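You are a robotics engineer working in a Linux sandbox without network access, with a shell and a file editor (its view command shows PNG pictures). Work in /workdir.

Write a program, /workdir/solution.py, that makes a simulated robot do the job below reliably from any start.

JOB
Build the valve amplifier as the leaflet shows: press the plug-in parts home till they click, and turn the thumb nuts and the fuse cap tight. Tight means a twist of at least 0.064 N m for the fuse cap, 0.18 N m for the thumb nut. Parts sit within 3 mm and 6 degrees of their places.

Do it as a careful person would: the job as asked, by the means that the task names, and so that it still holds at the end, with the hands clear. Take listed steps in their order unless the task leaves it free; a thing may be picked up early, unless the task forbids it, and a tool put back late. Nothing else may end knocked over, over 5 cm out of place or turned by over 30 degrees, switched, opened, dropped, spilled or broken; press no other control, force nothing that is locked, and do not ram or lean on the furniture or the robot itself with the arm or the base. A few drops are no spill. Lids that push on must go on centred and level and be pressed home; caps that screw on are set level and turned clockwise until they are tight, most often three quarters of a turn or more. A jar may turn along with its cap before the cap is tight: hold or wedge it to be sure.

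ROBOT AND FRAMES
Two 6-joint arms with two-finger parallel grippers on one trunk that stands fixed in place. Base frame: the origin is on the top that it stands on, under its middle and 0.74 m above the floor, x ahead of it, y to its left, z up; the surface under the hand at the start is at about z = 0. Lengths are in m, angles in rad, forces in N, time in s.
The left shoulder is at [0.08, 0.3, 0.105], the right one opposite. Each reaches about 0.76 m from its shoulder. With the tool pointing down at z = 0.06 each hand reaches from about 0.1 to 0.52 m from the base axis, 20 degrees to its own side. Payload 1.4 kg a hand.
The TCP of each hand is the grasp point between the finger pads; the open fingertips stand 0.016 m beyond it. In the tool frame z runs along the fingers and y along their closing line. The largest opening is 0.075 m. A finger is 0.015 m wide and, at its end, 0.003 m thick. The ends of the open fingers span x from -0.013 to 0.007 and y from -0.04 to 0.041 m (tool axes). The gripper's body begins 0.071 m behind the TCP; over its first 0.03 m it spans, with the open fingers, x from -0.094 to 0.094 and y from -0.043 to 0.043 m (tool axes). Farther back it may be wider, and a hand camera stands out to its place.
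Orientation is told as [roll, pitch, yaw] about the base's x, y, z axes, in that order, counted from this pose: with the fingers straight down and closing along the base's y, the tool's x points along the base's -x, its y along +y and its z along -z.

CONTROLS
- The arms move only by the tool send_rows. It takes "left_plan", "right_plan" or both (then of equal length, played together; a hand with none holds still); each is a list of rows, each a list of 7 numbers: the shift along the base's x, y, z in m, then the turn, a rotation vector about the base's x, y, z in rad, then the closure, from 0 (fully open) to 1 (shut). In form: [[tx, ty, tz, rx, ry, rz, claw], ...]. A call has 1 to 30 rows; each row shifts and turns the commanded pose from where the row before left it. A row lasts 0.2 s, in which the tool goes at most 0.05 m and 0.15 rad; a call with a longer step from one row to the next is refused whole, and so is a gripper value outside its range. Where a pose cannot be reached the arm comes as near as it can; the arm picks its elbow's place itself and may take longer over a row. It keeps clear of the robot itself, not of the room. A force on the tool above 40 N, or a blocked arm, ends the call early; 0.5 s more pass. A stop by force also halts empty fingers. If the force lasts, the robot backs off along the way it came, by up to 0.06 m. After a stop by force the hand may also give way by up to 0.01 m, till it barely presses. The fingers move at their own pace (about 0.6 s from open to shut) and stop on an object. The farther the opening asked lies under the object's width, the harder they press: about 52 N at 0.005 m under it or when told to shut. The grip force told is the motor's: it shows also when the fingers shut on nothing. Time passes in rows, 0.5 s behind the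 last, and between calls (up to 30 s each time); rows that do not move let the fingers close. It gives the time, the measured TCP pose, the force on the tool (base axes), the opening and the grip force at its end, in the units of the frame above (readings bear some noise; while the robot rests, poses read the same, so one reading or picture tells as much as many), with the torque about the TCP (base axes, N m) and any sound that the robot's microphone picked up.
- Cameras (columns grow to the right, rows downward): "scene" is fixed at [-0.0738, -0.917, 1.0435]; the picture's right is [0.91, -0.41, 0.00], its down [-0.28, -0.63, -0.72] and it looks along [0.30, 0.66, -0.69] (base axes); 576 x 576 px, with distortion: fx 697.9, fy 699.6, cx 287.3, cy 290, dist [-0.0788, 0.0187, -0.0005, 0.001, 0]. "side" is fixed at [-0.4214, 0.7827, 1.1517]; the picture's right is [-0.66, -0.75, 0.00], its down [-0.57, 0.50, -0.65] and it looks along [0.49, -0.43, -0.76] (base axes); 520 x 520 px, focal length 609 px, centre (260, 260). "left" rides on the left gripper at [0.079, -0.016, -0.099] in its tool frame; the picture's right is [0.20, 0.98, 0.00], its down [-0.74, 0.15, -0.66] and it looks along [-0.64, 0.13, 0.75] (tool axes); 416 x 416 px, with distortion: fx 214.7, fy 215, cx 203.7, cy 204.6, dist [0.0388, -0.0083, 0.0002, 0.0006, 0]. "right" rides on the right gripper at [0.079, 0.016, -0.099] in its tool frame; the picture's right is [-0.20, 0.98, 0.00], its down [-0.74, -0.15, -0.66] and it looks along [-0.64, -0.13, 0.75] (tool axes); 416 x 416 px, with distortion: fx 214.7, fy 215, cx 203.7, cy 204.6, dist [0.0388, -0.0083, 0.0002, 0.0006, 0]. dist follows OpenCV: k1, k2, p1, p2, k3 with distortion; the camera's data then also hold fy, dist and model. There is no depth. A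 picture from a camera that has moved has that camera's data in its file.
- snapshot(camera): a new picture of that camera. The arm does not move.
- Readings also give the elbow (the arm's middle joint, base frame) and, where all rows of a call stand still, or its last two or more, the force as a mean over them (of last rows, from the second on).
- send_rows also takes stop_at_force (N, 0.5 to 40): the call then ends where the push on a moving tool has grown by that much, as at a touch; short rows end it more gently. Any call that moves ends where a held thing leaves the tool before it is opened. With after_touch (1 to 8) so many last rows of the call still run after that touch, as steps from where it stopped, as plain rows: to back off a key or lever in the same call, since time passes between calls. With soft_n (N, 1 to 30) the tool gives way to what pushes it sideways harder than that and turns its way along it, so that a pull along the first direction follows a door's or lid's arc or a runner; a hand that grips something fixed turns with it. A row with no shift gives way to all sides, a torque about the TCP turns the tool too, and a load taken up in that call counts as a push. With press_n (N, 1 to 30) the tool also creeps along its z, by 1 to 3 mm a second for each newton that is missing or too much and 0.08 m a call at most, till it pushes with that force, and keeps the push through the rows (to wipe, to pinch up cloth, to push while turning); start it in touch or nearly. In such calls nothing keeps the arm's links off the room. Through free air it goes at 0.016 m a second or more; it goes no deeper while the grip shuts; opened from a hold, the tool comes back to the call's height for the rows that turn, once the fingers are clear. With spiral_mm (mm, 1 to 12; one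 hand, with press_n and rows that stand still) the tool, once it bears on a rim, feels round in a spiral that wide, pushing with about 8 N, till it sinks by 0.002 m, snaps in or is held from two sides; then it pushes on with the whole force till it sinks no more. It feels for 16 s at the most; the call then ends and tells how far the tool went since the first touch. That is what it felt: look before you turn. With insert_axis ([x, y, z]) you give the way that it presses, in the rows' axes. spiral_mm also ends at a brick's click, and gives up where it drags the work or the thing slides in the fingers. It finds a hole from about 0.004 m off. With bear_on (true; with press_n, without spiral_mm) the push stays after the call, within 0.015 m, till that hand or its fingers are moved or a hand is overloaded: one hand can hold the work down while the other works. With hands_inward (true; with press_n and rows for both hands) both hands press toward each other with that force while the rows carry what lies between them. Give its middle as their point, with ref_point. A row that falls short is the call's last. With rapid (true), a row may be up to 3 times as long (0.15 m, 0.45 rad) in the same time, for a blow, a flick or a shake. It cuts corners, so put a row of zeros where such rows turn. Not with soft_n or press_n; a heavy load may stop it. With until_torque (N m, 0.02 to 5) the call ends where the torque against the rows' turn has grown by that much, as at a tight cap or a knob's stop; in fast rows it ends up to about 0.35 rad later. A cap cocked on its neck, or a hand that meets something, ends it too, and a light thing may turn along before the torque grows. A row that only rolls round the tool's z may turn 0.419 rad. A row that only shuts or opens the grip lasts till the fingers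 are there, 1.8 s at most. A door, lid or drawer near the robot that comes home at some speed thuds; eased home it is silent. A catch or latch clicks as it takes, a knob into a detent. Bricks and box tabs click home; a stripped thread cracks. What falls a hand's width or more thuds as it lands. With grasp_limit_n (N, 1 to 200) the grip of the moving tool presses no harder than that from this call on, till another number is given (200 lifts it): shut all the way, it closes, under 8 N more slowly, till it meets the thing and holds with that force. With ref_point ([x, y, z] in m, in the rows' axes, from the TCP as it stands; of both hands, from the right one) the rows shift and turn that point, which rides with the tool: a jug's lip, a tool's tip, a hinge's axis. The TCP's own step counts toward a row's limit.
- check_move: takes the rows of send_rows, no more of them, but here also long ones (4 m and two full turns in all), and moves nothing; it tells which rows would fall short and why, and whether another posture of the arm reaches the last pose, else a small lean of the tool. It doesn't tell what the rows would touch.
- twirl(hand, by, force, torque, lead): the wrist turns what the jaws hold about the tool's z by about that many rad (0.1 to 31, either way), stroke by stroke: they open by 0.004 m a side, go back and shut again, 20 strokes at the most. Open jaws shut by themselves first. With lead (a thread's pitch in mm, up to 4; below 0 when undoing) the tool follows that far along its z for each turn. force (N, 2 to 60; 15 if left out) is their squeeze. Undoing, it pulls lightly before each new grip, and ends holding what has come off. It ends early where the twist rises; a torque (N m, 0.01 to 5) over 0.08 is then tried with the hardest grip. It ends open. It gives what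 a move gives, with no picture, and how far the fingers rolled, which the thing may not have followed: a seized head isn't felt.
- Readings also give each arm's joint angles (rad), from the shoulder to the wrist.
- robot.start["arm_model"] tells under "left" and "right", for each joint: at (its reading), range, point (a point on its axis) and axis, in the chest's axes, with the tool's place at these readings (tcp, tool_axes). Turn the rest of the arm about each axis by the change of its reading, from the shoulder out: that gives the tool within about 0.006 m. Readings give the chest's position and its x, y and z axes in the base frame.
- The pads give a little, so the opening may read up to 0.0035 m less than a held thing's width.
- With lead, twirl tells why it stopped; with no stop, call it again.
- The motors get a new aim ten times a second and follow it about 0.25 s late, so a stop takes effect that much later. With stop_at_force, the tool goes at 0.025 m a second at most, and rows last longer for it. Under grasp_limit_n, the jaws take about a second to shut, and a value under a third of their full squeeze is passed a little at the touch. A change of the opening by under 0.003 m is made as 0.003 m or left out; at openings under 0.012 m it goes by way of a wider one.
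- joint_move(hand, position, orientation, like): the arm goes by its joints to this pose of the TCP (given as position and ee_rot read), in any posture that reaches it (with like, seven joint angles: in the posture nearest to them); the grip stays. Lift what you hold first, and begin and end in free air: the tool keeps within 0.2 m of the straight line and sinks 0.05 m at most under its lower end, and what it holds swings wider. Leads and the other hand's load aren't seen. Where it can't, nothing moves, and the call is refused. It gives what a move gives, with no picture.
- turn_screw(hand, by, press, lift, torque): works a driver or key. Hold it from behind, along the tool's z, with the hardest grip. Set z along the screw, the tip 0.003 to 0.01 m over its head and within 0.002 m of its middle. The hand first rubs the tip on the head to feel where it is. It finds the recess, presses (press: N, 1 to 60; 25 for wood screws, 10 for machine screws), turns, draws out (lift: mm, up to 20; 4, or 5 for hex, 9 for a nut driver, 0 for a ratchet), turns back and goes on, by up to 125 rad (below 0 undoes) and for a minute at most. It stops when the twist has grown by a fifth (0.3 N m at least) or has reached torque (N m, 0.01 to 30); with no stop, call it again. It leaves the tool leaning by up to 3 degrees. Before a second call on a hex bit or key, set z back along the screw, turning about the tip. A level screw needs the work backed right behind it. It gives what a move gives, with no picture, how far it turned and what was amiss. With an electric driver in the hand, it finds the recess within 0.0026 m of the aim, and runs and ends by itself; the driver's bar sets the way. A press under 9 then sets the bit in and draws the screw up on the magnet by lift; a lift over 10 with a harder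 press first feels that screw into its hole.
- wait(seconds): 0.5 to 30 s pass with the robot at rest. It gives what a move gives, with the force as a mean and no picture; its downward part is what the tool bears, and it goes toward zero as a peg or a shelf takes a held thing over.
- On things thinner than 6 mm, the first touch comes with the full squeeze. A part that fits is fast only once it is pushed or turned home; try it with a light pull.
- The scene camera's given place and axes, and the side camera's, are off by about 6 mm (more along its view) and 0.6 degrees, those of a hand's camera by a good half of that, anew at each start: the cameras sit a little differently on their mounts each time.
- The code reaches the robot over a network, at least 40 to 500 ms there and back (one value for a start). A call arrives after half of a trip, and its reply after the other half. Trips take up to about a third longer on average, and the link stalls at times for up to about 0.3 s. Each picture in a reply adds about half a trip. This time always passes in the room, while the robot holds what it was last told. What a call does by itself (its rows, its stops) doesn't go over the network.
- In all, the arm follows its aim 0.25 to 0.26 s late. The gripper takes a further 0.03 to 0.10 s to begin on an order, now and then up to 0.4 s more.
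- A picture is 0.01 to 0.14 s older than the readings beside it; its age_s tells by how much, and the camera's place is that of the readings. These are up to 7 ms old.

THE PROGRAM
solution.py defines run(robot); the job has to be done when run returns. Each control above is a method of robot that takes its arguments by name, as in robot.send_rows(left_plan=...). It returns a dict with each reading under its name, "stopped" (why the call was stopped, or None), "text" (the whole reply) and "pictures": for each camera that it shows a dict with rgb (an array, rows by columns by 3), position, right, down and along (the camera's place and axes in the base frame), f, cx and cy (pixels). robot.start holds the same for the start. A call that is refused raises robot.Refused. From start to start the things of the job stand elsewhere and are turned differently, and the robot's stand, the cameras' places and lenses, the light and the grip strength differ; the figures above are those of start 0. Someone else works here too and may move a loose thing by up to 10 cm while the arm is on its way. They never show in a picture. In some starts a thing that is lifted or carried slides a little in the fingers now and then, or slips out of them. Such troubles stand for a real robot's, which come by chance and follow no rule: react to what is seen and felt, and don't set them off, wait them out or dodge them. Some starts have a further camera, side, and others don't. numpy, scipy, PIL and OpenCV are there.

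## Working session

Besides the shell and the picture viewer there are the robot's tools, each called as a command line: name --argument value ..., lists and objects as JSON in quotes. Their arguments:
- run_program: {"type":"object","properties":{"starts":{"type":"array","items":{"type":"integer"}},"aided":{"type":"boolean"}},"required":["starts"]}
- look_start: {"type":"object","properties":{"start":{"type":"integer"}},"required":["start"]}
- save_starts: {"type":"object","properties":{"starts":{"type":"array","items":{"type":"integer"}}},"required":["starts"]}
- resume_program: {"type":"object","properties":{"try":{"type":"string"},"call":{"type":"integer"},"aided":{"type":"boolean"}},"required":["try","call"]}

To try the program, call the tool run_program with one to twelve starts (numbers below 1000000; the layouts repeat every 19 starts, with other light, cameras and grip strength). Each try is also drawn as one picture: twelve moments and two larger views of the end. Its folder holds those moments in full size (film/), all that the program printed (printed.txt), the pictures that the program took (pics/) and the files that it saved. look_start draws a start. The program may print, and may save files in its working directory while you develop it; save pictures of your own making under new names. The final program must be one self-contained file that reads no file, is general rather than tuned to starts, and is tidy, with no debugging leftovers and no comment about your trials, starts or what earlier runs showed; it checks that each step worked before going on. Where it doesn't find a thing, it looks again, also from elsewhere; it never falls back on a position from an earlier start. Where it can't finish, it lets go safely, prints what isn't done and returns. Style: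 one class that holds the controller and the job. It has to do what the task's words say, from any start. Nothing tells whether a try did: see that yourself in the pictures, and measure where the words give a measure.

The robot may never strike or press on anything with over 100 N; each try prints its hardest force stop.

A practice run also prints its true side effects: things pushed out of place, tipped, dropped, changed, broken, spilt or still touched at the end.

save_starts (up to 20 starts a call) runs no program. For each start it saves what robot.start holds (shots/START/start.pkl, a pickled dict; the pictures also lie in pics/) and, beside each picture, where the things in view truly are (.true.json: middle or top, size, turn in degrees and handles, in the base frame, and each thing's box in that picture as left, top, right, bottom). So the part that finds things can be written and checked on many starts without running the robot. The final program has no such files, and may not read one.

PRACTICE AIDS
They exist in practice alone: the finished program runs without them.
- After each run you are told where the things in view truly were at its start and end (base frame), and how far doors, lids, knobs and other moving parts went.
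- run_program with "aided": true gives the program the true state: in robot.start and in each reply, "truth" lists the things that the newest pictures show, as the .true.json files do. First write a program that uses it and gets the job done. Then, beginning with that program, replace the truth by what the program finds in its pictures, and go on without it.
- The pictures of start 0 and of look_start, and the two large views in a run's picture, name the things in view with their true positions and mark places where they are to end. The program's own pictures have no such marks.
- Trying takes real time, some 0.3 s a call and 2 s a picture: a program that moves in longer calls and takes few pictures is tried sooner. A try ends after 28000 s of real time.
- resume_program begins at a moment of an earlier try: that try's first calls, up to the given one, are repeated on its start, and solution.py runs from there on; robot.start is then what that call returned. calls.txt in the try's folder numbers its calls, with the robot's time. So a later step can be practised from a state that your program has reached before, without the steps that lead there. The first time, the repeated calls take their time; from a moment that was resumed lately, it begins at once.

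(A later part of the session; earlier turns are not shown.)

```bash
cd /workdir; cat src/55_find.py src/60_handle.py
```

```text
    # ------------------------------------------------------------ finding the parts

    def loose(self, kind=None):
        """The parts, of one kind or of all, that are neither fitted nor held."""
        return [item for item in self.things if item.kind in PARTS and kind in (None, item.kind) and not item.fitted
                and all(item is not arm.load for arm in self.arms.values())]

    def forget(self, items):
        self.things = [item for item in self.things if all(item is not gone for gone in items)]

    def mat_grid(self, cell, z, border=0., middle=None, radius=None):
        """A grid over the mat less a border, or over what lies round a point of it."""
        low, high = TABLE + self.room.T[:2, 3] + [[border], [-border]]
        if middle is not None:
            middle = np.clip(middle[:2], low, high)
            low, high = np.maximum(low, middle - radius), np.minimum(high, middle + radius)
        return plane_grid(low, high, cell, z)

    def views_of(self, spots, wanted=1.):
        """Takes one view after another, till all these spots are seen as clearly as wanted."""
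        big = [item for item in self.things if item.kind in ("chassis", "stand")]
        spots = spots.reshape(-1, 3)
        spots = spots[gap_to_solids(spots, 0, solids_of(big)) > .01]
        lack, views = np.full(len(spots), wanted), []
        owner = np.where(spots[:, 1] > 0, *HANDS)
        for hand in HANDS:
            postures, cameras = self.lookouts(hand, .165, 4000)
            local, shown = self.in_sight(hand, cameras, spots)
            hopes = (shown * clarity(cameras[:, None, :3, 3], local[..., 2], spots)).astype(np.float32)
            for _ in range(25):
                gains = np.minimum(hopes, lack) @ ((owner == hand) | (hand == HANDS[1]))
                some = np.argsort(-gains / (1 + 2 * np.linalg.norm((postures - self.posture(hand)) * LEVERS, axis=1)))[:100]
                some = some[self.is_clear(hand, postures[some], .03)]
                if not len(some) or gains[some[0]] < 2:
                    break
                views.append(self.look_from(hand, postures[some[0]], .025))
                lack = np.maximum(lack - clarity_in(without(views[-1], big), spots), 0)
                hopes[:, hopes[some[0]] > 0] *= .85
                hopes[some[0]] = 0
        return views

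    def survey(self):
        """Looks the whole mat over, and notes anew everything that lies on it."""
        views = self.views_of(self.mat_grid(.03, .01, .06))
        self.forget(self.loose() + [item for item in self.things if item.kind in ("leaflet", "rack", "cradle")])
        self.find_furniture(views)
        self.take_stock(views, self.mat_grid(.002, .01, .03))
        self.check_stock()

    def look_round(self, at, radius):
        """Notes anew the round parts that lie near a point."""
        views = self.views_of(self.mat_grid(radius / 4, .01, .06, at, radius), 2.)
        self.forget([item for item in self.loose() if item.kind in ROUND and abs(centre(item) - at)[:2].max() < radius])
        self.take_stock(views, self.mat_grid(.002, .01, .03, at, radius + .06))

    def search(self, item):
        """Looks for a part round where it was, and then everywhere."""
        count = len(self.loose(item.kind))
        if item.kind in ROUND:
            self.look_round(centre(item), .13)
        if item.kind not in ROUND or len(self.loose(item.kind)) < min(count, count - self.surplus(item.kind)):
            self.survey()

    def surplus(self, kind):
        """How many more loose parts of a kind are noted than are still to be fitted."""
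        return sum(item.kind == kind for item in self.things) - len(PARTS[kind].places)

    def check_stock(self):
        """Looks again at the parts of each kind of which there seem to be too many, and sorts out mistaken ones."""
        for item in sorted(self.loose(), key=lambda item: item.gain):
            if self.surplus(item.kind) > 0 and any(item is other for other in self.things):
                self.look_round(centre(item), .05)
        swaps = [(rival.gain / item.gain, item, rival) for item in self.loose() for rival in item.rivals]
        for likeness, item, rival in sorted(swaps, key=lambda swap: -swap[0]):
            if likeness > .6 and self.surplus(item.kind) > 0 > self.surplus(rival.kind):
                vars(item).update(vars(rival))
        for item in sorted(self.loose(), key=lambda item: item.gain):
            if self.surplus(item.kind) > 0:
                self.forget([item])

    def find_furniture(self, views):
        """Notes the leaflet, the rack with the fuse in it, and the guard on its cradle."""
        grid = self.mat_grid(.005, 0, .04)[:, 96:]
        odd = votes([without(view, self.about(None)) for view in views], grid, unlike_mat)
        _, T = best_rectangle(odd, grid, (.2, .42), np.arange(-20, 21, 2) * DEG)
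        self.things.append(thing("leaflet", T @ shift(-.1) @ LEAFLET_LEAN))
        known, grid = self.about(None), self.mat_grid(.004, .018, .04)
        warm = votes([without(view, known) for view in views], grid, lambda tint: warmth(tint) > .9)
        score, T = best_rectangle(warm, grid, (.19, .12), np.arange(0, 180, 3) * DEG)
        if score > .5:
            fits = [fit_edges(thing("rack", T @ turn(Z, half)), best_views(views, T[:3, 3], 5), known, T,
                              [0, 0, .05, .005, .005, 0]) for half in (0, np.pi)]
            self.things.append(thing("rack", max(fits, key=lambda fit: fit.share).T))
            if self.surplus("fuse") < 0:
                self.things.append(thing("fuse", self.things[-1].T @ FUSE_IN_RACK))
        score, T = best_rectangle(warm, grid, (.316, .046), np.arange(0, 180, 2) * DEG)
        if score > .5 and self.surplus("guard") < 0:
            T = fit_edges(thing("guard", T @ shift(z=.014)), best_views(views, T[:3, 3], 6), known, T,
                          [0, 0, .05, .005, .005, .002]).T
            self.things += [thing("guard", T), thing("cradle", T @ shift(z=-.014))]

    def take_stock(self, views, grid):
        """Notes the round parts that the views show on this grid and that are not known yet."""
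        odd = votes([without(view, self.about(None)) for view in views], grid, unlike_mat)
        waiting = blobs(odd > .4, grid)
        while waiting:
            blob = waiting.pop(0)
            at = blob.grid[blob.cells].mean(0)
            others = [item for item in self.about(None) if np.linalg.norm(centre(item) - at) < np.linalg.norm(item.shape.half) + .15]
            if gap_to_solids(blob.grid[blob.cells], 0, solids_of(others)).max() > .008:
                item = identify(blob, ROUND, views, others)
                self.note("blob", blob, item)
                if item:
                    self.things.append(item)
                    waiting += blobs(blob.cells & (gap_to_solids(blob.grid, 0, solids_of([item])) > .004), blob.grid)

    def close_view(self, T):
        """A view of the point T from near by, and as far as can be along its z."""
        point, options = T[:3, 3], []
        for hand in HANDS:
            postures, cameras = self.lookouts(hand, .07, 40000, .6)
            local, shown = self.in_sight(hand, cameras, point + .025 * np.array([X, Y, -X, -Y]))
            to = unit(cameras[:, :3, 3] - point)
            worth = shown.all(1) * (np.minimum(to @ T[:3, 2], .7) + .1) * (to[:, 2] > .5) / np.maximum(local[..., 2].mean(1), .13)
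            some = np.argsort(-worth)[:150]
            for k in some[self.is_clear(hand, postures[some], .02)][:30]:
                eye = cameras[k, :3, 3]
                if worth[k] > 0 and cast(self.about(None), eye, (point - eye)[None])[0][0] > .88:
                    options.append((worth[k] - np.linalg.norm((postures[k] - self.posture(hand)) * LEVERS), hand, postures[k]))
        if not options:
            raise Trouble("no camera gets a close view")
        return self.look_from(*max(options, key=lambda option: option[0])[1:])

    def inspect(self, item):
        """Looks at the ends of a lying part till it is clear which is its foot."""
        evidence, others = .2 * (item.kind != "can"), self.about(item)
        for _ in range(3):
            views = [self.close_view(T) for T in ends_of(item)]
            if refine(item, views, others, (.006, .002)).density < .4:
                return self.search(item)
            if not PARTS[item.kind].glass:
                item.T = fit_edges(item, views, others, pose(None, centre(item)), [0, 0, .1, .004, .004, .001], (5, 3, 2)).T
            evidence += right_way_round(item, views, others)
            self.note("ends", item.kind, evidence)
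            if abs(evidence) > .5:
                break
        if evidence < 0:
            item.T = turned_round(item).T
            refine(item, views, others)
        item.known_end = True

    # ------------------------------------------------------------ taking and passing on

    def rate_lines(self, hand, lines, width, skip=(), load=None):
        """What speaks against each of these lines of tool poses: tight gaps and joints near their limits."""
        q = self.reach(hand, lines)
        room = joint_margin(q - self.arms[hand].model.zero).min(-1)
        rates = np.full(len(lines), np.inf)
        gaps = self.gaps(hand, q[room > 0], self.surroundings(skip), width, load, floor=-.006).min(-2)
        crowding = (np.maximum(1 - gaps / .008, 0) ** 2).sum(-1) / 3
        rates[room > 0] = np.where(gaps.min(-1) > 0, crowding + np.maximum(1 - room[room > 0] / .25, 0) ** 2, np.inf)
        return rates

    def plan_pick(self, hand, item, grasps, costs):
        """The best way to take a thing from where it is: its cost, the grasp and the opening."""
        best = Record(hand=hand, cost=np.inf)
        for spare, cost in ((.022, 0), (.014, .3), (.008, .9)):
            if cost < best.cost:
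                width = min(PARTS[item.kind].width + spare, OPEN)
                back = clear_of_mat(item.T @ grasps, width)
                held = grasps @ shifts(-Z, back)
                rates = costs + cost + np.where(back < .0135, (np.maximum(back - .007, 0) / .005) ** 2, np.inf)
                some = np.nonzero(rates < best.cost)[0]
                rates[some] += self.rate_lines(hand, (item.T @ held[some])[:, None] @ shifts(-Z, (0, .015, .045)), width, [item])
                if rates.min() < best.cost:
                    best = Record(hand=hand, cost=rates.min(), held=held[rates.argmin()], width=width)
        return best

    def rate_place(self, hand, kind, place, grasps):
        """What speaks against fitting a part with each of these grasps, from each side."""
        spec = PARTS[kind]
        lines = shifts(Z, np.linspace(spec.seat, spec.entry + .014, 5)) @ (place @ spins(kind)[:, None] @ grasps)[:, :, None]
        return self.rate_lines(hand, lines.reshape(-1, 5, 4, 4), spec.width + .012).reshape(lines.shape[:2])

    def plan_route(self, item, fits):
        """The best way to take a part such that it gets to its place; fits tells what each top grasp costs there."""
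        plans = [Record(cost=np.inf)]
        for hand in HANDS:
            if item.T[2, 2] > .7:
                plans.append(self.plan_pick(hand, item, *all_round(item.kind, top_grasps(item.kind)[0], fits[hand])))
            elif lies(item) and PARTS[item.kind].inset:
                grasps, costs = foot_grasps(item.kind)
                plans.append(self.plan_pick(hand, item, grasps, costs + fits[OTHER[hand]].min()))
        return min(plans, key=lambda plan: plan.cost)

    def close_on(self, hand, item):
        arm, spec = self.arms[hand], PARTS[item.kind]
        self.set_fingers(hand, 0, grasp_limit_n=200)
        if abs(arm.width - spec.width) > .004:
            raise Trouble(f"the {hand} hand missed the {item.kind}")
        grip = inverse(self.tool(hand)) @ item.T
        flat = np.array([1, 0, 1])
        arm.load, arm.grip = item, along(grip[:3, 2] * flat, grip[:3, 3] * flat, grip[:3, 0] * (flat if item.kind == "guard" else 1))
        arm.taken = arm.grip

    def close_in(self, hand, T):
        """Takes the open fingers slowly round a part."""
        if not self.glide(hand, T, rest=1, stop_at_force=25):
            raise Trouble(f"something is in the way of the {hand} hand")
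        self.settle(hand, T, tries=2)

    def locate(self, item, view):
        """Measures in a close view where a part is; tells whether it is still there."""
        others, doubt = self.about(item), .004
        if item.kind == "fuse":
            rack = next(other for other in others if other.kind == "rack")
            fit = fit_edges(rack, [view], self.about(rack), item.T, [0, 0, .02, .004, .004, .001], (8, 5, 3, 2))
            self.note("rack", item.kind, fit)
            if fit.share < .4:
                return False
            rack.T, item.T, doubt = fit.T, fit.T @ FUSE_IN_RACK, .0005
        elif item.kind in ROUND:
            match = refine(item, [view], others)
            self.note("locate", item.kind, (round(match.density, 2), round(match.seen, 2)))
            if match.density < .4:
                return False
        fit = fit_edges(item, [view], others, pose(None, centre(item)),
                        [0, 0, .1 * (lies(item) or item.kind == "guard"), doubt, doubt, .0005], (8, 5, 3, 2))
        self.note("pick fit", item.kind, fit)
        item.T = fit.T
        return item.kind != "guard" or fit.share > .4

    def pick_up(self, item, plan):
        hand, arm = plan.hand, self.arms[plan.hand]
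        arm.claw, arm.trim = 1 - plan.width / OPEN, np.eye(4)
        if not self.locate(item, self.look_from(hand, self.reach(hand, item.T @ plan.held @ shift(z=-.045)), .012)):
            self.search(item)
            raise Trouble(f"the {item.kind} is not where it was")
        self.close_in(hand, item.T @ plan.held)
        self.close_on(hand, item)
        self.glide(hand, shift(z=.04) @ self.tool(hand), rest=2)
        self.check_load(hand, self.look(hand))

    def check_load(self, hand, view):
        """Measures how the part sits in the fingers."""
        arm, tool = self.arms[hand], self.tool(hand)
        if abs(arm.width - PARTS[arm.load.kind].width) > .004:
            raise Trouble(f"the {arm.load.kind} slipped out of the {hand} hand")
        fit = fit_edges(thing(arm.load.kind, tool @ arm.taken), [view], self.about(arm.load), tool @ shift(z=.008),
                        [.01, .02, .01, .0012, .0007, .001], (8, 5, 3, 2))
        self.note("in hand", arm.load.kind, fit)
        if not PARTS[arm.load.kind].glass:
            arm.load.T, arm.grip = fit.T, inverse(tool) @ fit.T

    def plan_meeting(self, giver, grasps, costs):
        """The giver's posture and the taker's grasp for passing a part on in the air."""
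        taker, arm = OTHER[giver], self.arms[giver]
        width, links = PARTS[arm.load.kind].width, len(LINK_BALLS)
        grasps, costs = meeting_grasps(giver, arm.grip, arm.load.kind, grasps, costs)
        some = np.nonzero(np.isfinite(costs))[0]
        q = self.random.uniform(LOWER + .25, UPPER - .25, (60000, 6))
        q[:, 0] = -SIDE[giver] * self.random.uniform(.2, 1.6, len(q))
        tools = link_frames(self.root(giver), q)[:, 6]
        x, y, z = tools[:, :3, 3].T
        good = (x > .1) & (x < .48) & (abs(y) < .2) & (z > .1) & (z < .33)
        q, tools = q[good], tools[good]
        poses = tools[:, None] @ arm.grip @ grasps[some]
        room = np.minimum(*[joint_margin(self.reach(taker, poses @ shift(z=-back))) for back in (0, .045)])
        room = np.minimum(room, joint_margin(self.reach(giver, tools @ shift(z=-.04)))[:, None])
        far = np.linalg.norm((q - self.posture(giver)) * LEVERS, axis=1)
        rates = np.where(room > .15, costs[some] + (far + 3 * tools[:, 2, 3])[:, None] - 2 * np.minimum(room, .35), np.inf)
        solids, load = self.surroundings(), self.load_balls(arm.load, arm.grip)
        for index in np.argsort(rates, axis=None)[:400]:
            i, k = np.unravel_index(index, rates.shape)
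            if np.isinf(rates[i, k]):
                break
            give = self.reach(giver, tools[i] @ shifts(-Z, (0, .04)))
            take = self.reach(taker, poses[i, k] @ shifts(-Z, (0, .045)))
            if self.clearance(giver, give, solids, width, load).min() > .025 < self.clearance(taker, take, solids).min():
                (a, r), (b, s) = self.balls(giver, give[0]), self.balls(taker, take[0])
                apart = cdist(a, b) - r[:, None] - s
                if min(apart[:links].min(), apart[:, :links].min()) > .03:
                    return q[i], grasps[some[k]]
        raise Trouble(f"the hands cannot meet to pass on the {arm.load.kind}")

    def hand_over(self, giver, grasps, costs):
        taker, item = OTHER[giver], self.arms[giver].load
        posture, held = self.plan_meeting(giver, grasps, costs)
        self.park(taker)
        self.travel(giver, posture, rest=1)
        self.check_load(giver, self.look(giver))
        self.arms[taker].claw = 1 - min(PARTS[item.kind].width + .022, OPEN) / OPEN
        self.travel(taker, self.reach(taker, item.T @ held @ shift(z=-.045)), rest=2)
        self.close_in(taker, item.T @ held)
        self.close_on(taker, item)
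        self.let_go(giver, self.tool(giver) @ shift(z=-.04))
        self.check_load(taker, self.look(taker))

    def let_go(self, hand, away, spare=.014):
        arm = self.arms[hand]
        arm.load = None
        self.set_fingers(hand, min(arm.width + spare, OPEN))
        self.glide(hand, away)

    def plan_spot(self, hand, fits):
        """The tool's pose that sets the held part down on a free spot of the mat, from where it gets on best."""
        arm = self.arms[hand]
        kind, (radius, _, middle) = arm.load.kind, arm.load.shape.half
        spots = self.mat_grid(.02, 0, .08).reshape(-1, 3)
        spots = spots[(spots[:, 0] < .45) & (np.linalg.norm(spots - ROOT[hand], axis=1) < .55)]
        room = gap_to_solids(spots + .02 * Z, max(radius, middle), self.surroundings(), .06)
        rests = [np.eye(4)] if not PARTS[kind].inset else [along(X, radius * Z, Z) @ shift(z=-middle)]
        best = Record(cost=np.inf)
        for count, k in enumerate(np.argsort(self.random.random(len(spots)) * .06 - room)[:min(250, (room > .012).sum())]):
            if best.cost < 1.5 + count / 40:
                break
            item = thing(kind, planar(*spots[k, :2], self.random.uniform(0, 2 * np.pi)) @ rests[0])
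            tools = item.T @ spins(kind) @ inverse(arm.grip)
            tools = tools[tools[:, 2, 2] < -.5]
            rates = self.rate_lines(hand, shifts(Z, (0, .015, .04)) @ tools[:, None], PARTS[kind].width + .014)
            rates += (clear_of_mat(tools, PARTS[kind].width + .014) / (1.5 * MM)) ** 2
            if rates.min() < best.cost:
                cost = rates.min() + self.plan_route(item, fits).cost + 20 * (.06 - room[k])
                best = min(best, Record(cost=cost, T=tools[rates.argmin()], rate=rates.min()), key=lambda entry: entry.cost)
        self.note("spot", kind, (round(best.cost, 1), count))
        if np.isinf(best.cost):
            raise Trouble(f"no better spot for the {kind}")
        return best.T

    def set_down(self, hand, T):
        arm, item = self.arms[hand], self.arms[hand].load
        self.travel(hand, self.reach(hand, shift(z=.04) @ T))
        self.glide(hand, T, pace=.2, rest=1)
        self.settle(hand, T, tries=1)
        rest = along(Z if not lies(item) else item.T[:3, 2] * [1, 1, 0], centre(item), Z if lies(item) else X)
        rest[2, 3] = item.shape.half[0 if lies(item) else 2]
        self.let_go(hand, self.tool(hand) @ shift(z=-.04))
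        item.T = rest @ shift(*-item.shape.middle)

    def relay(self, item, fits):
        """Moves a part to a spot from which it gets to its place."""
        plan = min((self.plan_pick(hand, item, *any_grasps(item)) for hand in HANDS), key=lambda plan: plan.cost)
        self.note("relay", item.kind, (plan.hand, round(plan.cost, 1)))
        if np.isinf(plan.cost):
            raise Trouble(f"no hand gets hold of the {item.kind}")
        self.pick_up(item, plan)
        self.set_down(plan.hand, self.plan_spot(plan.hand, fits))

    def fetch(self, kind, place):
        """Gets a part into a hand that can fit it, and gives that hand."""
        grasps, costs = top_grasps(kind)
        fits = {hand: costs + self.rate_place(hand, kind, place, grasps).min(0) for hand in HANDS}
        least = min(fit.min() for fit in fits.values())
        self.note("fits", kind, {hand: (int(fit.argmin()), round(fit.min(), 1)) for hand, fit in fits.items()})
        if np.isinf(least):
            raise Trouble(f"no hand has room at the {kind}'s place")
        for moves in range(8):
            if not self.loose(kind):
                raise Trouble(f"no {kind} is to be seen")
            plan, item = min(((self.plan_route(item, fits), item) for item in self.loose(kind)), key=lambda pair: pair[0].cost)
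            self.note("route", kind, (getattr(plan, "hand", None), round(plan.cost, 1)))
            if lies(item) and PARTS[kind].inset and not item.known_end:
                self.inspect(item)
            elif kind == "guard" and plan.cost > least + 4:
                plan = min((self.plan_pick(hand, item, *all_round(kind, grasps[-14:], costs[-14:])) for hand in HANDS), key=lambda plan: plan.cost)
                self.pick_up(item, plan)
                self.hand_over(plan.hand, grasps, fits[OTHER[plan.hand]])
                return OTHER[plan.hand]
            elif plan.cost > least + 4 + moves:
                self.relay(item, fits)
            else:
                passing = lies(item)
                self.pick_up(item, plan)
                if passing:
                    self.hand_over(plan.hand, grasps, fits[OTHER[plan.hand]])
                return OTHER[plan.hand] if passing else plan.hand
        raise Trouble(f"the {kind} does not get into a fitting grasp")
```

```bash
cd /workdir; cat src/70_fit.py src/80_job.py dev/devlib.py dev/xlib.py dev/x12.py
```

```text
    # ------------------------------------------------------------ fitting

    def sight(self, hand):
        """Looks, and trims the arm's place so that the chassis is where the camera sees it."""
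        view, arm = self.look(hand), self.arms[hand]
        fit = fit_edges(self.chassis, [view], self.about(self.chassis), view.T, [.005] * 3 + [.0012] * 3, (5, 3, 2, 2))
        self.note("sight", hand, fit)
        if fit.share > .45:
            correction = self.chassis.T @ inverse(fit.T)
            arm.trim, view.T = correction @ arm.trim, correction @ view.T
            self.read(self.reply)
        return view

    def aim_at(self, hand, seat):
        """The tool's pose, nearest to its present one, that puts the held part at this pose."""
        arm = self.arms[hand]
        side = arm.load.T[:3, 0]
        if arm.load.kind == "guard":
            side = seat[:3, 0] * np.sign(seat[:3, 0] @ side)
        return along(seat[:3, 2], seat[:3, 3], side) @ inverse(arm.grip)

    def height(self, hand):
        """The height of the held part's foot, or of the empty hand's TCP."""
        return (self.arms[hand].load.T if self.arms[hand].load else self.tool(hand))[2, 3]

    def bring(self, hand, place):
        """Takes the held part to hover over its place, turned so that the hand has room all the way down."""
        arm = self.arms[hand]
        kind = arm.load.kind
        tools = shift(z=PARTS[kind].entry + .014) @ place @ spins(kind) @ inverse(arm.grip)
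        rates = self.rate_place(hand, kind, place, inverse(arm.grip)[None])[:, 0] + .1 * abs(np.nan_to_num(self.reach(hand, tools)[:, 5]))
        self.note("bring", kind, round(rates.min(), 1))
        if np.isinf(rates.min()):
            raise Trouble(f"the {hand} hand has no room at the {kind}'s place")
        self.park(OTHER[hand])
        self.travel(hand, self.reach(hand, tools[rates.argmin()]), rest=2)
        for hover in (.008, .004):
            self.check_load(hand, self.sight(hand))
            T = self.aim_at(hand, shift(z=PARTS[kind].entry + hover) @ place)
            self.glide(hand, T, pace=.4, rest=1)
        self.settle(hand, T, arm.grip[2, 3], .5 * MM)

    def lower(self, hand, T, floor):
        """Lets the held part down till it bears on something or its foot is at floor, and gives its height.

        T is the tool's pose with the foot at height zero.
        """
        goal = self.height(hand)
        while goal > floor and self.height(hand) < goal + 2.3 * MM:
            goal -= 2 * MM
            if not self.drive(hand, [self.reach_or_fail(hand, shift(z=goal) @ T)], pace=.15, rest=1, touch=True):
                break
        return self.height(hand)

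    def feel_in(self, hand, place):
        """Sets the held part down beside the mouth of its place and slides it to and fro; tells whether it dropped in."""
        arm, T = self.arms[hand], self.aim_at(hand, place)
        spec, ahead = PARTS[arm.load.kind], unit(T[:3, 0] * [1, 1, 0])
        across, spot, deep = np.cross(Z, ahead), -spec.sweep * ahead, spec.entry - (.009 if spec.glass else .0035)
        self.glide(hand, pose(None, spot + (spec.entry + .003) * Z) @ T, rest=1)
        level = self.lower(hand, pose(None, spot) @ T, deep - .003)
        self.trace(hand, "set down", place)
        if level < deep:
            return True
        pulls = [2., 2.]
        for count in range(16):
            side = (0, .5, -.5, -1, 0, 1, 1.5, .5, -.7, -1.5, -2, -1, 1, 2, 2.5, -2.5)[count] * spec.sweep / 2.5
            spot = (-1) ** count * spec.sweep * (1 + count / 24) * ahead + side * across
            way = unit(spot - (arm.load.T - place)[:3, 3] * [1, 1, 0])
            self.bear(hand, pose(None, spot + level * Z) @ T, pulls[count % 2] * way - 10 * Z, pace=.2)
            end = (arm.load.T - place)[:3, 3]
            self.slid(count, pulls[count % 2], end @ ahead, end @ across, end[2] - level)
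            if end[2] < level - 1.6 * MM or self.clicked:
                return True
            pulls[count % 2] = np.clip(pulls[count % 2] + 300 * (spot - end) @ way, 0, 8)
        return False

    def slide_down(self, hand, place):
        """Takes a part that has entered its place down till it rests, and gives its height."""
        T, rest = self.aim_at(hand, place), PARTS[self.arms[hand].load.kind].rest
        if self.height(hand) > rest + .009:
            self.glide(hand, shift(z=rest + .006) @ T, rest=1, stop_at_force=25)
        return self.lower(hand, T, rest - .009)

    def press(self, hand, T, forces, tip):
        """Bears down ever harder with the point tip beyond the TCP, till something clicks; T is the tool's pose at no height."""
        for force in forces:
            if not self.clicked:
                self.bear(hand, shift(z=self.tool(hand)[2, 3] - T[2, 3]) @ T, -force * Z, tip)
                self.trace(hand, "press %d" % force, T)
        return self.clicked

    def release(self, hand, place):
        """Eases off, lets the part go where it is, and lifts the hand clear of it."""
        item = self.arms[hand].load
        self.drive(hand, [self.posture(hand)], pace=.3)
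        item.T, item.fitted = along(Z, place[:3, 3] + PARTS[item.kind].seat * Z, item.T[:3, 0]), True
        self.let_go(hand, shift(z=max(2 * item.shape.middle[2] - PARTS[item.kind].hold, 0) + .028) @ self.tool(hand), .012)

    def withdraw(self, hand):
        """Eases off and lifts the held part out of its place."""
        self.drive(hand, [self.posture(hand)], pace=.3)
        rise = PARTS[self.arms[hand].load.kind].entry + .012 - self.height(hand)
        self.glide(hand, shift(z=max(rise, .006)) @ self.tool(hand), pace=.3, rest=1)

    def insert(self, hand, place):
        """Puts the held part into its place, presses it home if it is a plug-in part, and lets it go."""
        arm = self.arms[hand]
        item, spec = arm.load, PARTS[arm.load.kind]
        for _ in range(3):
            self.bring(hand, place)
            self.clicked = False
            entered = self.feel_in(hand, place)
            self.trace(hand, "felt %s" % entered, place)
            if entered or spec.glass:
                level = self.slide_down(hand, place)
                self.trace(hand, "down", place)
                down = entered and level < spec.rest + (.006 if spec.glass else .003)
                if spec.fix == "press" and (down or spec.glass):
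                    self.press(hand, self.aim_at(hand, place), (12, 17, 22, 26), inverse(self.tool(hand)) @ item.T[:, 3])
                if down or self.clicked:
                    return self.release(hand, place)
            self.withdraw(hand)
        raise Trouble(f"the {item.kind} does not go into its place")

    def push_home(self, item, place):
        """Presses with both fingertips on the top of a part that has not clicked yet."""
        spec, top = PARTS[item.kind], 2 * item.shape.middle[2]
        leans = np.array([0, -8, -15, 8, 16]) * DEG
        tools = (place @ turns()[:, None] @ np.array([grasp(spec.seat + top, lean, .016) for lean in leans])).reshape(-1, 4, 4)
        width = .5 * spec.width
        rates = [self.rate_lines(hand, shifts(Z, (-.004, .02)) @ tools[:, None], width, [item]) + np.tile(4 * abs(leans), 24) for hand in HANDS]
        if np.isinf(np.min(rates)):
            raise Trouble(f"no hand has room to press the {item.kind}")
        side, k = np.unravel_index(np.argmin(rates), np.shape(rates))
        hand, T = HANDS[side], tools[k]
        self.park(OTHER[hand])
        self.set_fingers(hand, width)
        self.travel(hand, self.reach(hand, shift(z=.02) @ T), rest=2)
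        self.sight(hand)
        self.glide(hand, shift(z=.008) @ T, rest=1)
        self.settle(hand, shift(z=.008) @ T, .016)
        self.lower(hand, shift(z=-T[2, 3]) @ T, T[2, 3] - .012)
        self.press(hand, T, (15, 21, 27, 33, 33), [0, 0, .016, 1])
        self.drive(hand, [self.posture(hand)], pace=.3)
        self.glide(hand, shift(z=.02) @ T)
        if not self.clicked:
            raise Trouble(f"the {item.kind} does not click home")

    def plan_strokes(self, item, place):
        """The hand and its poses on the longest clear stroke clockwise round a nut or cap at height zero."""
        spec, best = PARTS[item.kind], Record(cost=np.inf)
        grasps, costs = top_grasps(item.kind)
        for hand, (held, cost) in itertools.product(HANDS, zip(grasps, costs)):
            tools = place @ turns(72)[::-1] @ held
            rates = self.rate_lines(hand, shifts(Z, (spec.seat, spec.seat + .008)) @ tools[:, None], spec.width + .012, [item])
            roll = self.reach(hand, shift(z=spec.seat) @ tools)[:, 5]
            good = (rates < 2) & (abs(np.roll(roll, -1) - roll) < .5)
            for first in np.nonzero(good & ~np.roll(good, 1))[0]:
                some = (first + np.arange(np.argmin(np.roll(good, -first)))) % 72
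                total = 60 / len(some) + cost / 2 + rates[some].mean()
                if total < best.cost:
                    best = Record(cost=total, hand=hand, tools=tools[some], lean=held)
        if np.isinf(best.cost):
            raise Trouble(f"no hand has room to turn the {item.kind}")
        return best

    def tighten(self, item, place):
        """Turns a nut or cap clockwise, stroke by stroke, till it has twice withstood more than the twist asked for."""
        spec, plan = PARTS[item.kind], self.plan_strokes(item, place)
        hand, arm, thread = plan.hand, self.arms[plan.hand], THREADS[item.kind]
        self.note("strokes", hand, (5 * len(plan.tools), tw(plan.lean)))
        self.park(OTHER[hand])
        arm.claw = 1 - (spec.width + .012) / OPEN
        self.travel(hand, self.reach(hand, shift(z=spec.rest + .025) @ plan.tools[0]), rest=2)
        self.sight(hand)
        self.close_in(hand, shift(z=spec.rest) @ plan.tools[0])
        turned, stops = 0., 0
        while True:
            tools = shift(z=max(spec.rest - turned / (2 * np.pi) * thread.pitch, spec.seat)) @ plan.tools
            self.set_fingers(hand, 0, grasp_limit_n=thread.squeeze)
            if abs(arm.width - spec.width) > .003:
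                self.set_fingers(hand, spec.width + .012)
                raise Trouble(f"the {hand} hand misses the {item.kind} that it is to turn")
            done = self.drive(hand, self.reach(hand, tools[1:]), pace=.5 if stops else 1, touch=True, until_torque=thread.torque)
            steps = int(np.argmax(tools[:, :3, 0] @ self.tool(hand)[:3, 0]))
            self.stroke(hand, item, done, steps * 5, tools[steps])
            turned, stops = turned + steps * 5 * DEG, 0 if done else 1 + stops * (steps < 9)
            self.drive(hand, [self.reach(hand, tools[steps])], pace=.5)
            self.set_fingers(hand, spec.width + .012)
            if stops == 2 or turned > 2 * np.pi * ((spec.rest - spec.seat) / thread.pitch + 4):
                break
            self.drive(hand, self.reach(hand, tools[steps::-1]), rest=1)
            self.settle(hand, tools[0], tries=1)
        self.glide(hand, shift(z=.03) @ self.tool(hand))
        if stops < 2:
            raise Trouble(f"the {item.kind} does not get tight")

    # ------------------------------------------------------------ the job

    def do_step(self, kind, number):
        """Fits one part; where an earlier attempt has got it into its place, only makes it fast."""
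        place = self.chassis.T @ shift(*PARTS[kind].places[number])
        item = self.fitted.get((kind, number))
        if item is None:
            hand = self.fetch(kind, place)
            item = self.arms[hand].load
            self.insert(hand, place)
            self.fitted[kind, number] = item
        if PARTS[kind].fix == "screw":
            self.tighten(item, place)
        elif PARTS[kind].fix == "press" and not self.clicked:
            self.push_home(item, place)


# ======== development only
import pickle, time, json
np.set_printoptions(precision=1, suppress=True, linewidth=200)
class Spy:
    def __init__(s, robot):
        s._r = robot; s.start = robot.start; s.calls = []; s.n = 0; s.last = robot.start; s.f = open('calls_log.txt', 'w')
    def __getattr__(s, name):
        f = getattr(s._r, name)
        def g(**kw):
            o = f(**kw); s.n += 1; s.last = o
            opts = {k: (v if not k.endswith('_plan') else len(v)) for k, v in kw.items()}
            extra = [l for l in o.get('text', '').split('\n') if not l.startswith(('left', 'right', 'chest', 't:'))]
            print(s.n, 't=%s' % o.get('t'), name, opts, o.get('stopped'), extra if name != 'snapshot' else '', file=s.f, flush=True)
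            return o
        return g
LOG = open('log.txt', 'w')
def log(*a): print(*a, file=LOG, flush=True)
def mm(T): return (np.asarray(T)[:3, 3] * 1e3).round(1)
def tw(T): d = to_twist(T); return np.r_[d[:3] / DEG, d[3:] * 1e3].round(1)
class Stream:
    def __init__(s, name): s.f = open(name, 'wb'); s.n = 0
    def append(s, d): pickle.dump(d, s.f); s.f.flush(); s.n += 1
    def __len__(s): return s.n
class Dev(Builder):
    reply = None
    def __init__(s, robot):
        s.views = Stream('views.pkl'); s.lags = []; s.truth = robot.start.get('truth'); s.tag = ''
        super().__init__(Spy(robot)); s.reply = robot.start
    def look(s, camera):
        v = super().look(camera); o = s.robot.last; s.truth = o.get('truth')
        s.views.append(dict(tag=s.tag, n=s.robot.n, camera=camera, rgb=o['pictures'][camera]['rgb'], lens=vars(v.lens), T=v.T, mat=v.mat, mask=np.packbits(v.mask), truth=s.truth,
                            arms={h: dict(motor=a.motor, way=a.way, width=a.width, tool=s.tool(h), grip=a.grip, load=a.load and a.load.kind, mount=a.model.mount) for h, a in s.arms.items()},
                            things=[(t.kind, t.T) for t in s.things]))
        return v
    def drive(s, hand, *legs, **kw):
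        a = s.arms[hand]; m0, w0 = a.motor, a.way; r = super().drive(hand, *legs, **kw)
        s.lags.append(dict(hand=hand, m0=m0, w0=w0, m1=a.motor, w1=a.way, done=r, n=s.robot.n, err=legs[-1][-1] - s.posture(hand), load=a.load and a.load.kind, F=a.force, M=a.torque, kw=kw)); return r
    def save(s):
        pickle.dump(dict(lags=s.lags), open('dev.pkl', 'wb'))
    def state(s):
        return dict(arms={h: {**vars(a), 'model': vars(a.model), 'load': [id(t) for t in s.things].index(id(a.load)) if a.load else None} for h, a in s.arms.items()},
                    things=[{k: v for k, v in vars(t).items() if k not in ('shape','rivals')} for t in s.things], cameras=s.cameras, mats=s.mats, lenses={k: vars(l) for k, l in s.lenses.items()})
    def checkpoint(s, name):
        pickle.dump(s.state(), open(f'state_{name}.pkl', 'wb')); log('CHECKPOINT', name, 'call', s.robot.n)
    def restore(s, path):
        d = pickle.load(open(path, 'rb')); s.things = [Record(**{'fitted':False,'known_end':False,'gain':0,'rivals':[],**t}, shape=SHAPES[t['kind']]) for t in d['things']]; s.cameras = d['cameras']; s.lenses = {k: Record(**l) for k, l in d['lenses'].items()}
        s.chassis = [t for t in s.things if t.kind == 'chassis'][0]; s.room = [t for t in s.things if t.kind == 'room'][0]; s.mats = d.get('mats', s.mats)
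        for h, a in d['arms'].items():
            s.arms[h] = Record(**{**a, 'model': Record(**a['model']), 'load': None if a['load'] is None else s.things[a['load']]})
def guarded(b, f):
    import traceback
    t = time.time()
    try: f(b)
    except Exception: traceback.print_exc(); log(traceback.format_exc())
    finally: b.save(); print('wall %.0f cpu %.0f calls %d pics %d' % (time.time() - t, time.process_time(), b.robot.n, len(b.views)))
def _note(s, what, kind, fit):
    if what=='blob': return log('  blob', kind.grid[kind.cells].mean(0)[:2]*1e3, int(kind.area*1e6), fit and (fit.kind, int(fit.gain), round(fit.density,2), round(float(fit.T[2,2]))))
    if not hasattr(fit,'motion'): return log('  ', what, kind, fit)
    log('  ', what, kind, tw(fit.motion), '%.2f' % fit.share, fit.count)
def _trace(s, hand, what, place, peek=True):
    a = s.arms[hand]; r = s.reply; t = None
    if not a.load: return log(what,'n',s.robot.n,'z %.1f'%(s.height(hand)*1e3),'F',a.force,'clicked',s.clicked)
    if what.startswith('press'): place=s.place
    s.place=place
    if peek and a.load and s.truth is not None and hasattr(s, 'F'):
        if s.robot.last.get('truth') is None or 'pictures' not in s.robot.last or not s.robot.last['pictures']: s.look(hand)
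        t = truth_of(s, a.load.kind, centre(a.load))
    p = apply(inverse(s.chassis.T), place[:3, 3]) * [1, 1, 0] * 1e3
    log(what, 'n', s.robot.n, 'mid', apply(inverse(s.chassis.T), centre(a.load)) * 1e3 - p if a.load else '', 'TR', t and (t[1] - p, t[5], t[7]), 'F', a.force, 'M', np.round(a.torque * 100), 'w %.1f' % (a.width * 1e3),
        [l[:200] for l in r['text'].split('\n') if not l.startswith(('left', 'right', 'chest', 't:'))] or '')
Dev.note = _note; Dev.trace = _trace
def _slid(s, count, pull, x, y, z): print('[%.1fN %.1f %.1f %.1f]' % (pull, x * 1e3, y * 1e3, z * 1e3), end='', file=LOG, flush=True)
Dev.slid = _slid
def _stroke(s, hand, item, done, deg, T):
    a=s.arms[hand]; r=s.reply; log('   stroke',deg,'done',done,'err',tw(inverse(T)@s.tool(hand)),'F',a.force,'M',np.round(a.torque*100),'w %.1f'%(a.width*1e3),r['stopped'] or '',[l for l in r['text'].split('\n') if l.startswith('heard')] or '')
Dev.stroke=_stroke
NAMES={'ceramic fuse':'fuse','output transformer':'transformer','valve guard':'guard','rectifier valve':'rectifier','screening can':'can','fluted knob':'knob','thumb nut':'nut'}
def truth_things(b,start):
    tr=json.load(open(f'/workdir/shots/{start}/pics/000_scene.true.json'))['things']; c=tr[0]
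    F=b.chassis.T@inverse(planar(*c['centre'][:2],c['yaw']*DEG)); b.F=F; out=[]
    for t in tr[1:]:
        k=NAMES.get(t['name'],t['name']); s=SHAPES[k]
        T=pose(None,t['centre'])@turn(Z,t['yaw']*DEG)
        if t['tilt']>45: T=T@turn(Y,np.pi/2)
        out.append(thing(k,F@T@shift(*-s.middle)))
    return out
def truth_of(b,kind,near):
    L=[t for t in (b.truth or []) if NAMES.get(t['name'],t['name'])==kind]
    if not L: return None
    t=min(L,key=lambda t:np.linalg.norm(apply(b.F,t['centre'])-near)); c=b.truth[0]
    C=inverse(planar(*c['centre'][:2],c['yaw']*DEG)) if 'chassis' in c['name'] else inverse(b.chassis.T)@b.F
    return 'truth in chassis',apply(C,t['centre'])*1e3,'world',apply(b.F,t['centre'])*1e3,'tilt',t['tilt'],'yaw',t['yaw'],t.get('foot_top_z')
def rolls(T,h,n=24,tilts=(0,)):
    return np.array([T@turn(Z,a)@shift(z=h)@turn(Y,t*DEG)@DOWN for t in tilts for a in np.arange(n)*2*np.pi/n])
def choose(b,hand,poses,lift,width,skip,rollpref=0):
    steps=np.array([[shift(z=z)@T for z in np.linspace(.005,lift,4)] for T in poses]); q=b.reach(hand,steps)
    gap=b.clearance(hand,q,b.surroundings(skip),width,None,b.balls(OTHER[hand])).min(1)
    sc=np.minimum(gap,.012)+.004*np.minimum(joint_margin(q).min(1),.2)-.001*abs(np.nan_to_num(q[:,0,5])-rollpref)
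    k=int(np.argmax(sc))
    if gap[k]<.001: raise Trouble('no grasp')
    return poses[k]
def st(b,hand,tag,T=None):
    a=b.arms[hand]; r=b.reply
    log(tag,'n',b.robot.n,'tool',mm(inverse(b.chassis.T)@b.tool(hand)) if T is None else ('err',tw(inverse(T)@b.tool(hand))),'F',a.force,'M',np.round(a.torque*100),'w %.1f'%(a.width*1e3),'g',r[hand+'_grip_force'],
        [l[:250] for l in r['text'].split('\n') if not l.startswith(('left','right','chest','t:'))] or '')
def pick_up(b,hand,it,h,force,lift=.06,w=None):
    b.tag='pick '+it.kind; w=w or min(OPEN,2*it.shape.half[0]+.025)
    G=choose(b,hand,rolls(it.T,h),lift,w,[it]); b.arms[hand].claw=1-w/OPEN
    b.travel(hand,b.reach(hand,shift(z=lift)@G),rest=2); v=b.look(hand)
    f=fit_edges(it,[v],b.about(it),it.T,[0,0,0,.005,.005,.001],(10,6,3,2)); log('fit',it.kind,tw(f.motion),'%.2f'%f.share,f.count)
    G=f.T@inverse(it.T)@G; it.T=f.T
    b.glide(hand,G,rest=1); st(b,hand,'at',G); b.settle(hand,G); st(b,hand,'settled',G); b.look(hand)
    b.set_fingers(hand,0,grasp_limit_n=force); st(b,hand,'shut',G); a=b.arms[hand]; a.load=it; a.grip=inverse(b.tool(hand))@it.T; log('grip',tw(a.grip@inverse(DOWN@shift(z=-h))))
    a.grip=DOWN@shift(z=-h); b.glide(hand,shift(z=lift)@G,rest=2); st(b,hand,'lifted'); in_hand(b,hand)
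    if b.reply['stopped']: raise Trouble('lost')
def in_hand(b,hand,v=None):
    a=b.arms[hand]; v=v or b.look(hand); T=b.tool(hand)
    f=fit_edges(a.load,[v],b.about(a.load),T,[.01,.03,0,.002,.001,.001],(8,5,3,2)); log('in hand',tw(f.motion),'%.2f'%f.share,f.count,'model',apply(inverse(b.chassis.T),centre(a.load))*1e3,'world',centre(a.load)*1e3,truth_of(b,a.load.kind,centre(a.load)))
    return f
def sight(b,hand):
    v=b.look(hand); f=fit_edges(b.chassis,[v],b.about(b.chassis),v.T,[.01]*3+[.002]*3,(5,3,2,2)); a=b.arms[hand]
    M=b.chassis.T@inverse(f.T); T=b.tool(hand); log('sight',tw(inverse(T)@M@T),'%.2f'%f.share,f.count); a.trim=M@a.trim; v.T=M@v.T; b.read(b.reply); return v
def hover(b,hand,S,up,rollpref=0):
    a=b.arms[hand]; it=a.load; b.tag='place '+it.kind; h=a.grip[2,3]
    G=choose(b,hand,rolls(S,h),up,a.width+.012,[it],rollpref); b.travel(hand,b.reach(hand,shift(z=up+.008)@G)); b.glide(hand,shift(z=up)@G,rest=2)
    in_hand(b,hand,sight(b,hand)); b.settle(hand,shift(z=up)@G); st(b,hand,'hover',shift(z=up)@G); return G
def let_go(b,hand,up=.035):
    a=b.arms[hand]; it=a.load; b.set_fingers(hand,min(OPEN,a.width+.014)); a.load=None; st(b,hand,'opened')
    T=shift(z=up)@b.tool(hand); b.glide(hand,T,rest=2); st(b,hand,'away',T); b.look(hand); log(truth_of(b,it.kind,centre(it))); a.trim=np.eye(4)
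def find(b,kind,k=0): return [t for t in b.things if t.kind==kind][k]
def spot(b,x,y,z): return b.chassis.T@shift(x*MM,y*MM,z*MM)
def lying(b,start):
    P=truth_things(b,start)
    for t in P:
        if abs(t.T[2,2])<.5:
            c=centre(t); ax=t.T[:3,2]
            if 'valve' in t.kind: ax=-t.T[:3,1]
            if t.kind=='capacitor': ax=-ax
            t.T=along(ax,c,Z)@shift(*-t.shape.middle)
    return P
def near(b,kind,x,y): return min([t for t in b.things if t.kind==kind],key=lambda t:np.hypot(*(centre(t)[:2]-[x,y])))
def place_of(b,kind,k): return b.chassis.T@shift(*PARTS[kind].places[k])

def setup16(b):
    b.restore('/workdir/runs/006_start16/state_cal.pkl'); b.things+=lying(b,16)
    b.things+=[thing('leaflet',shift(.58,-.07,0)@turn(Y,.4)),thing('rack',planar(.3475,.245,np.pi/2))]
def scan(b,h,P,span=4,step=.8):
    a=b.arms[h]; K=PARTS[a.load.kind]; b.check_load(h,b.sight(h)); b.glide(h,b.aim_at(h,shift(z=K.entry+.004)@P),rest=1); b.check_load(h,b.sight(h)); b.trace(h,'above',P)
    T0=b.aim_at(h,shift(z=K.entry+.004)@P); c=np.zeros(3); last=None
    for ax in (0,1):
        u=unit(T0[:3,ax]*[1,1,0]); res=[]; good=[]
        for d in np.arange(-span,span+.01,step):
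            T=shift(*(c+u*d*MM))@T0; b.glide(h,T,rest=1); b.settle(h,T,a.grip[2,3],.4*MM,1); p0=(a.load.T-P)[:3,3]
            b.glide(h,shift(z=-.008)@b.tool(h),pace=.15,rest=1,touch=True); p=(a.load.T-P)[:3,3]; dz=(b.height(h)-K.entry)*1e3
            res.append('%.1f,%.1f:%.1f'%(p0@u*1e3,p0@np.cross(Z,u)*1e3,dz)); good.append((dz,p0@u))
            b.glide(h,shift(z=K.entry+.004-b.height(h))@b.tool(h))
        log('scan',ax,' '.join(res)); g=np.array(good); m=g[:,0]<g[:,0].min()+1.2; c=c+u*g[m,1].mean()
    T=shift(*c)@T0; b.glide(h,T,rest=1); b.settle(h,T,a.grip[2,3],.4*MM,2); b.look(h); b.trace(h,'best',P)
def press_test(b,h,P,zs=(3,1,-2,-5,-8,-11)):
    a=b.arms[h]; it=a.load; K=PARTS[it.kind]; T=shift(z=-b.height(h))@b.tool(h)
    for z in zs:
        ok=b.glide(h,shift(z=K.seat+z*MM)@T,pace=.2,rest=2,touch=True); b.trace(h,'press %.0f'%z,P)
        if not ok or 'heard' in b.reply['text']: break
    b.glide(h,shift(z=b.height(h))@T,rest=1); b.let_go(h,shift(z=.05)@b.tool(h)); b.look(h); log(truth_of(b,it.kind,centre(it))); a.trim=np.eye(4)
def sweep(b,h,G,a0,a1,z0,z1,**kw):
    n=int(abs(a1-a0)/.15)+1
    P=np.array([shift(z=z0+(z1-z0)*k/n)@G@turn(Z,a0+(a1-a0)*k/n) for k in range(1,n+1)]); q=b.reach(h,P); assert (joint_margin(q-b.arms[h].model.zero)>0).all(),q
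    r=b.drive(h,q,**kw); return r
def tr(b,h,it): b.look(h); t=truth_of(b,it.kind,centre(it)); log('   ',t and (t[1],t[5],t[7],t[8]))
import os
def start_no(): 
    c=os.getcwd(); return int(c.split('start')[-1]) if 'start' in c else int(os.environ.get('ST',0))
def setF(b,robot):
    c=(robot.start.get('truth') or [None])[0]
    if c: b.F=b.chassis.T@inverse(planar(*c['centre'][:2],c['yaw']*DEG))
def step(b,kind,k):
    log('=====',kind,k,'t',b.reply['t']); b.tag=kind; b.checkpoint('%s%d'%(kind.replace(' ',''),k))
    try: b.do_step(kind,k)
    except Trouble as e:
        log('TROUBLE',e); print(kind,k,e)
        if 'where it was' not in str(e): raise
        b.do_step(kind,k)
    if hasattr(b,'F'): tr(b,min(HANDS,key=lambda h:np.linalg.norm(b.tool(h)[:3,3]-centre(b.fitted[kind,k]))),b.fitted[kind,k])
def job(b):
    b.find_chassis(); b.calibrate(); setF(b,b.robot); b.tag='survey'; b.survey(); b.checkpoint('survey'); print({k:b.surplus(k) for k in PARTS if b.surplus(k)})
    for s in [[('input valve',0),('output valve',1),('can',0),('capacitor',0)],[('fuse',0),('fuse cap',0),('rectifier',0)],[('transformer',0),('nut',0),('guard',0),('nut',2)]][start_no()%3]: step(b,*s)
def run(robot): guarded(Dev(robot), job)
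```

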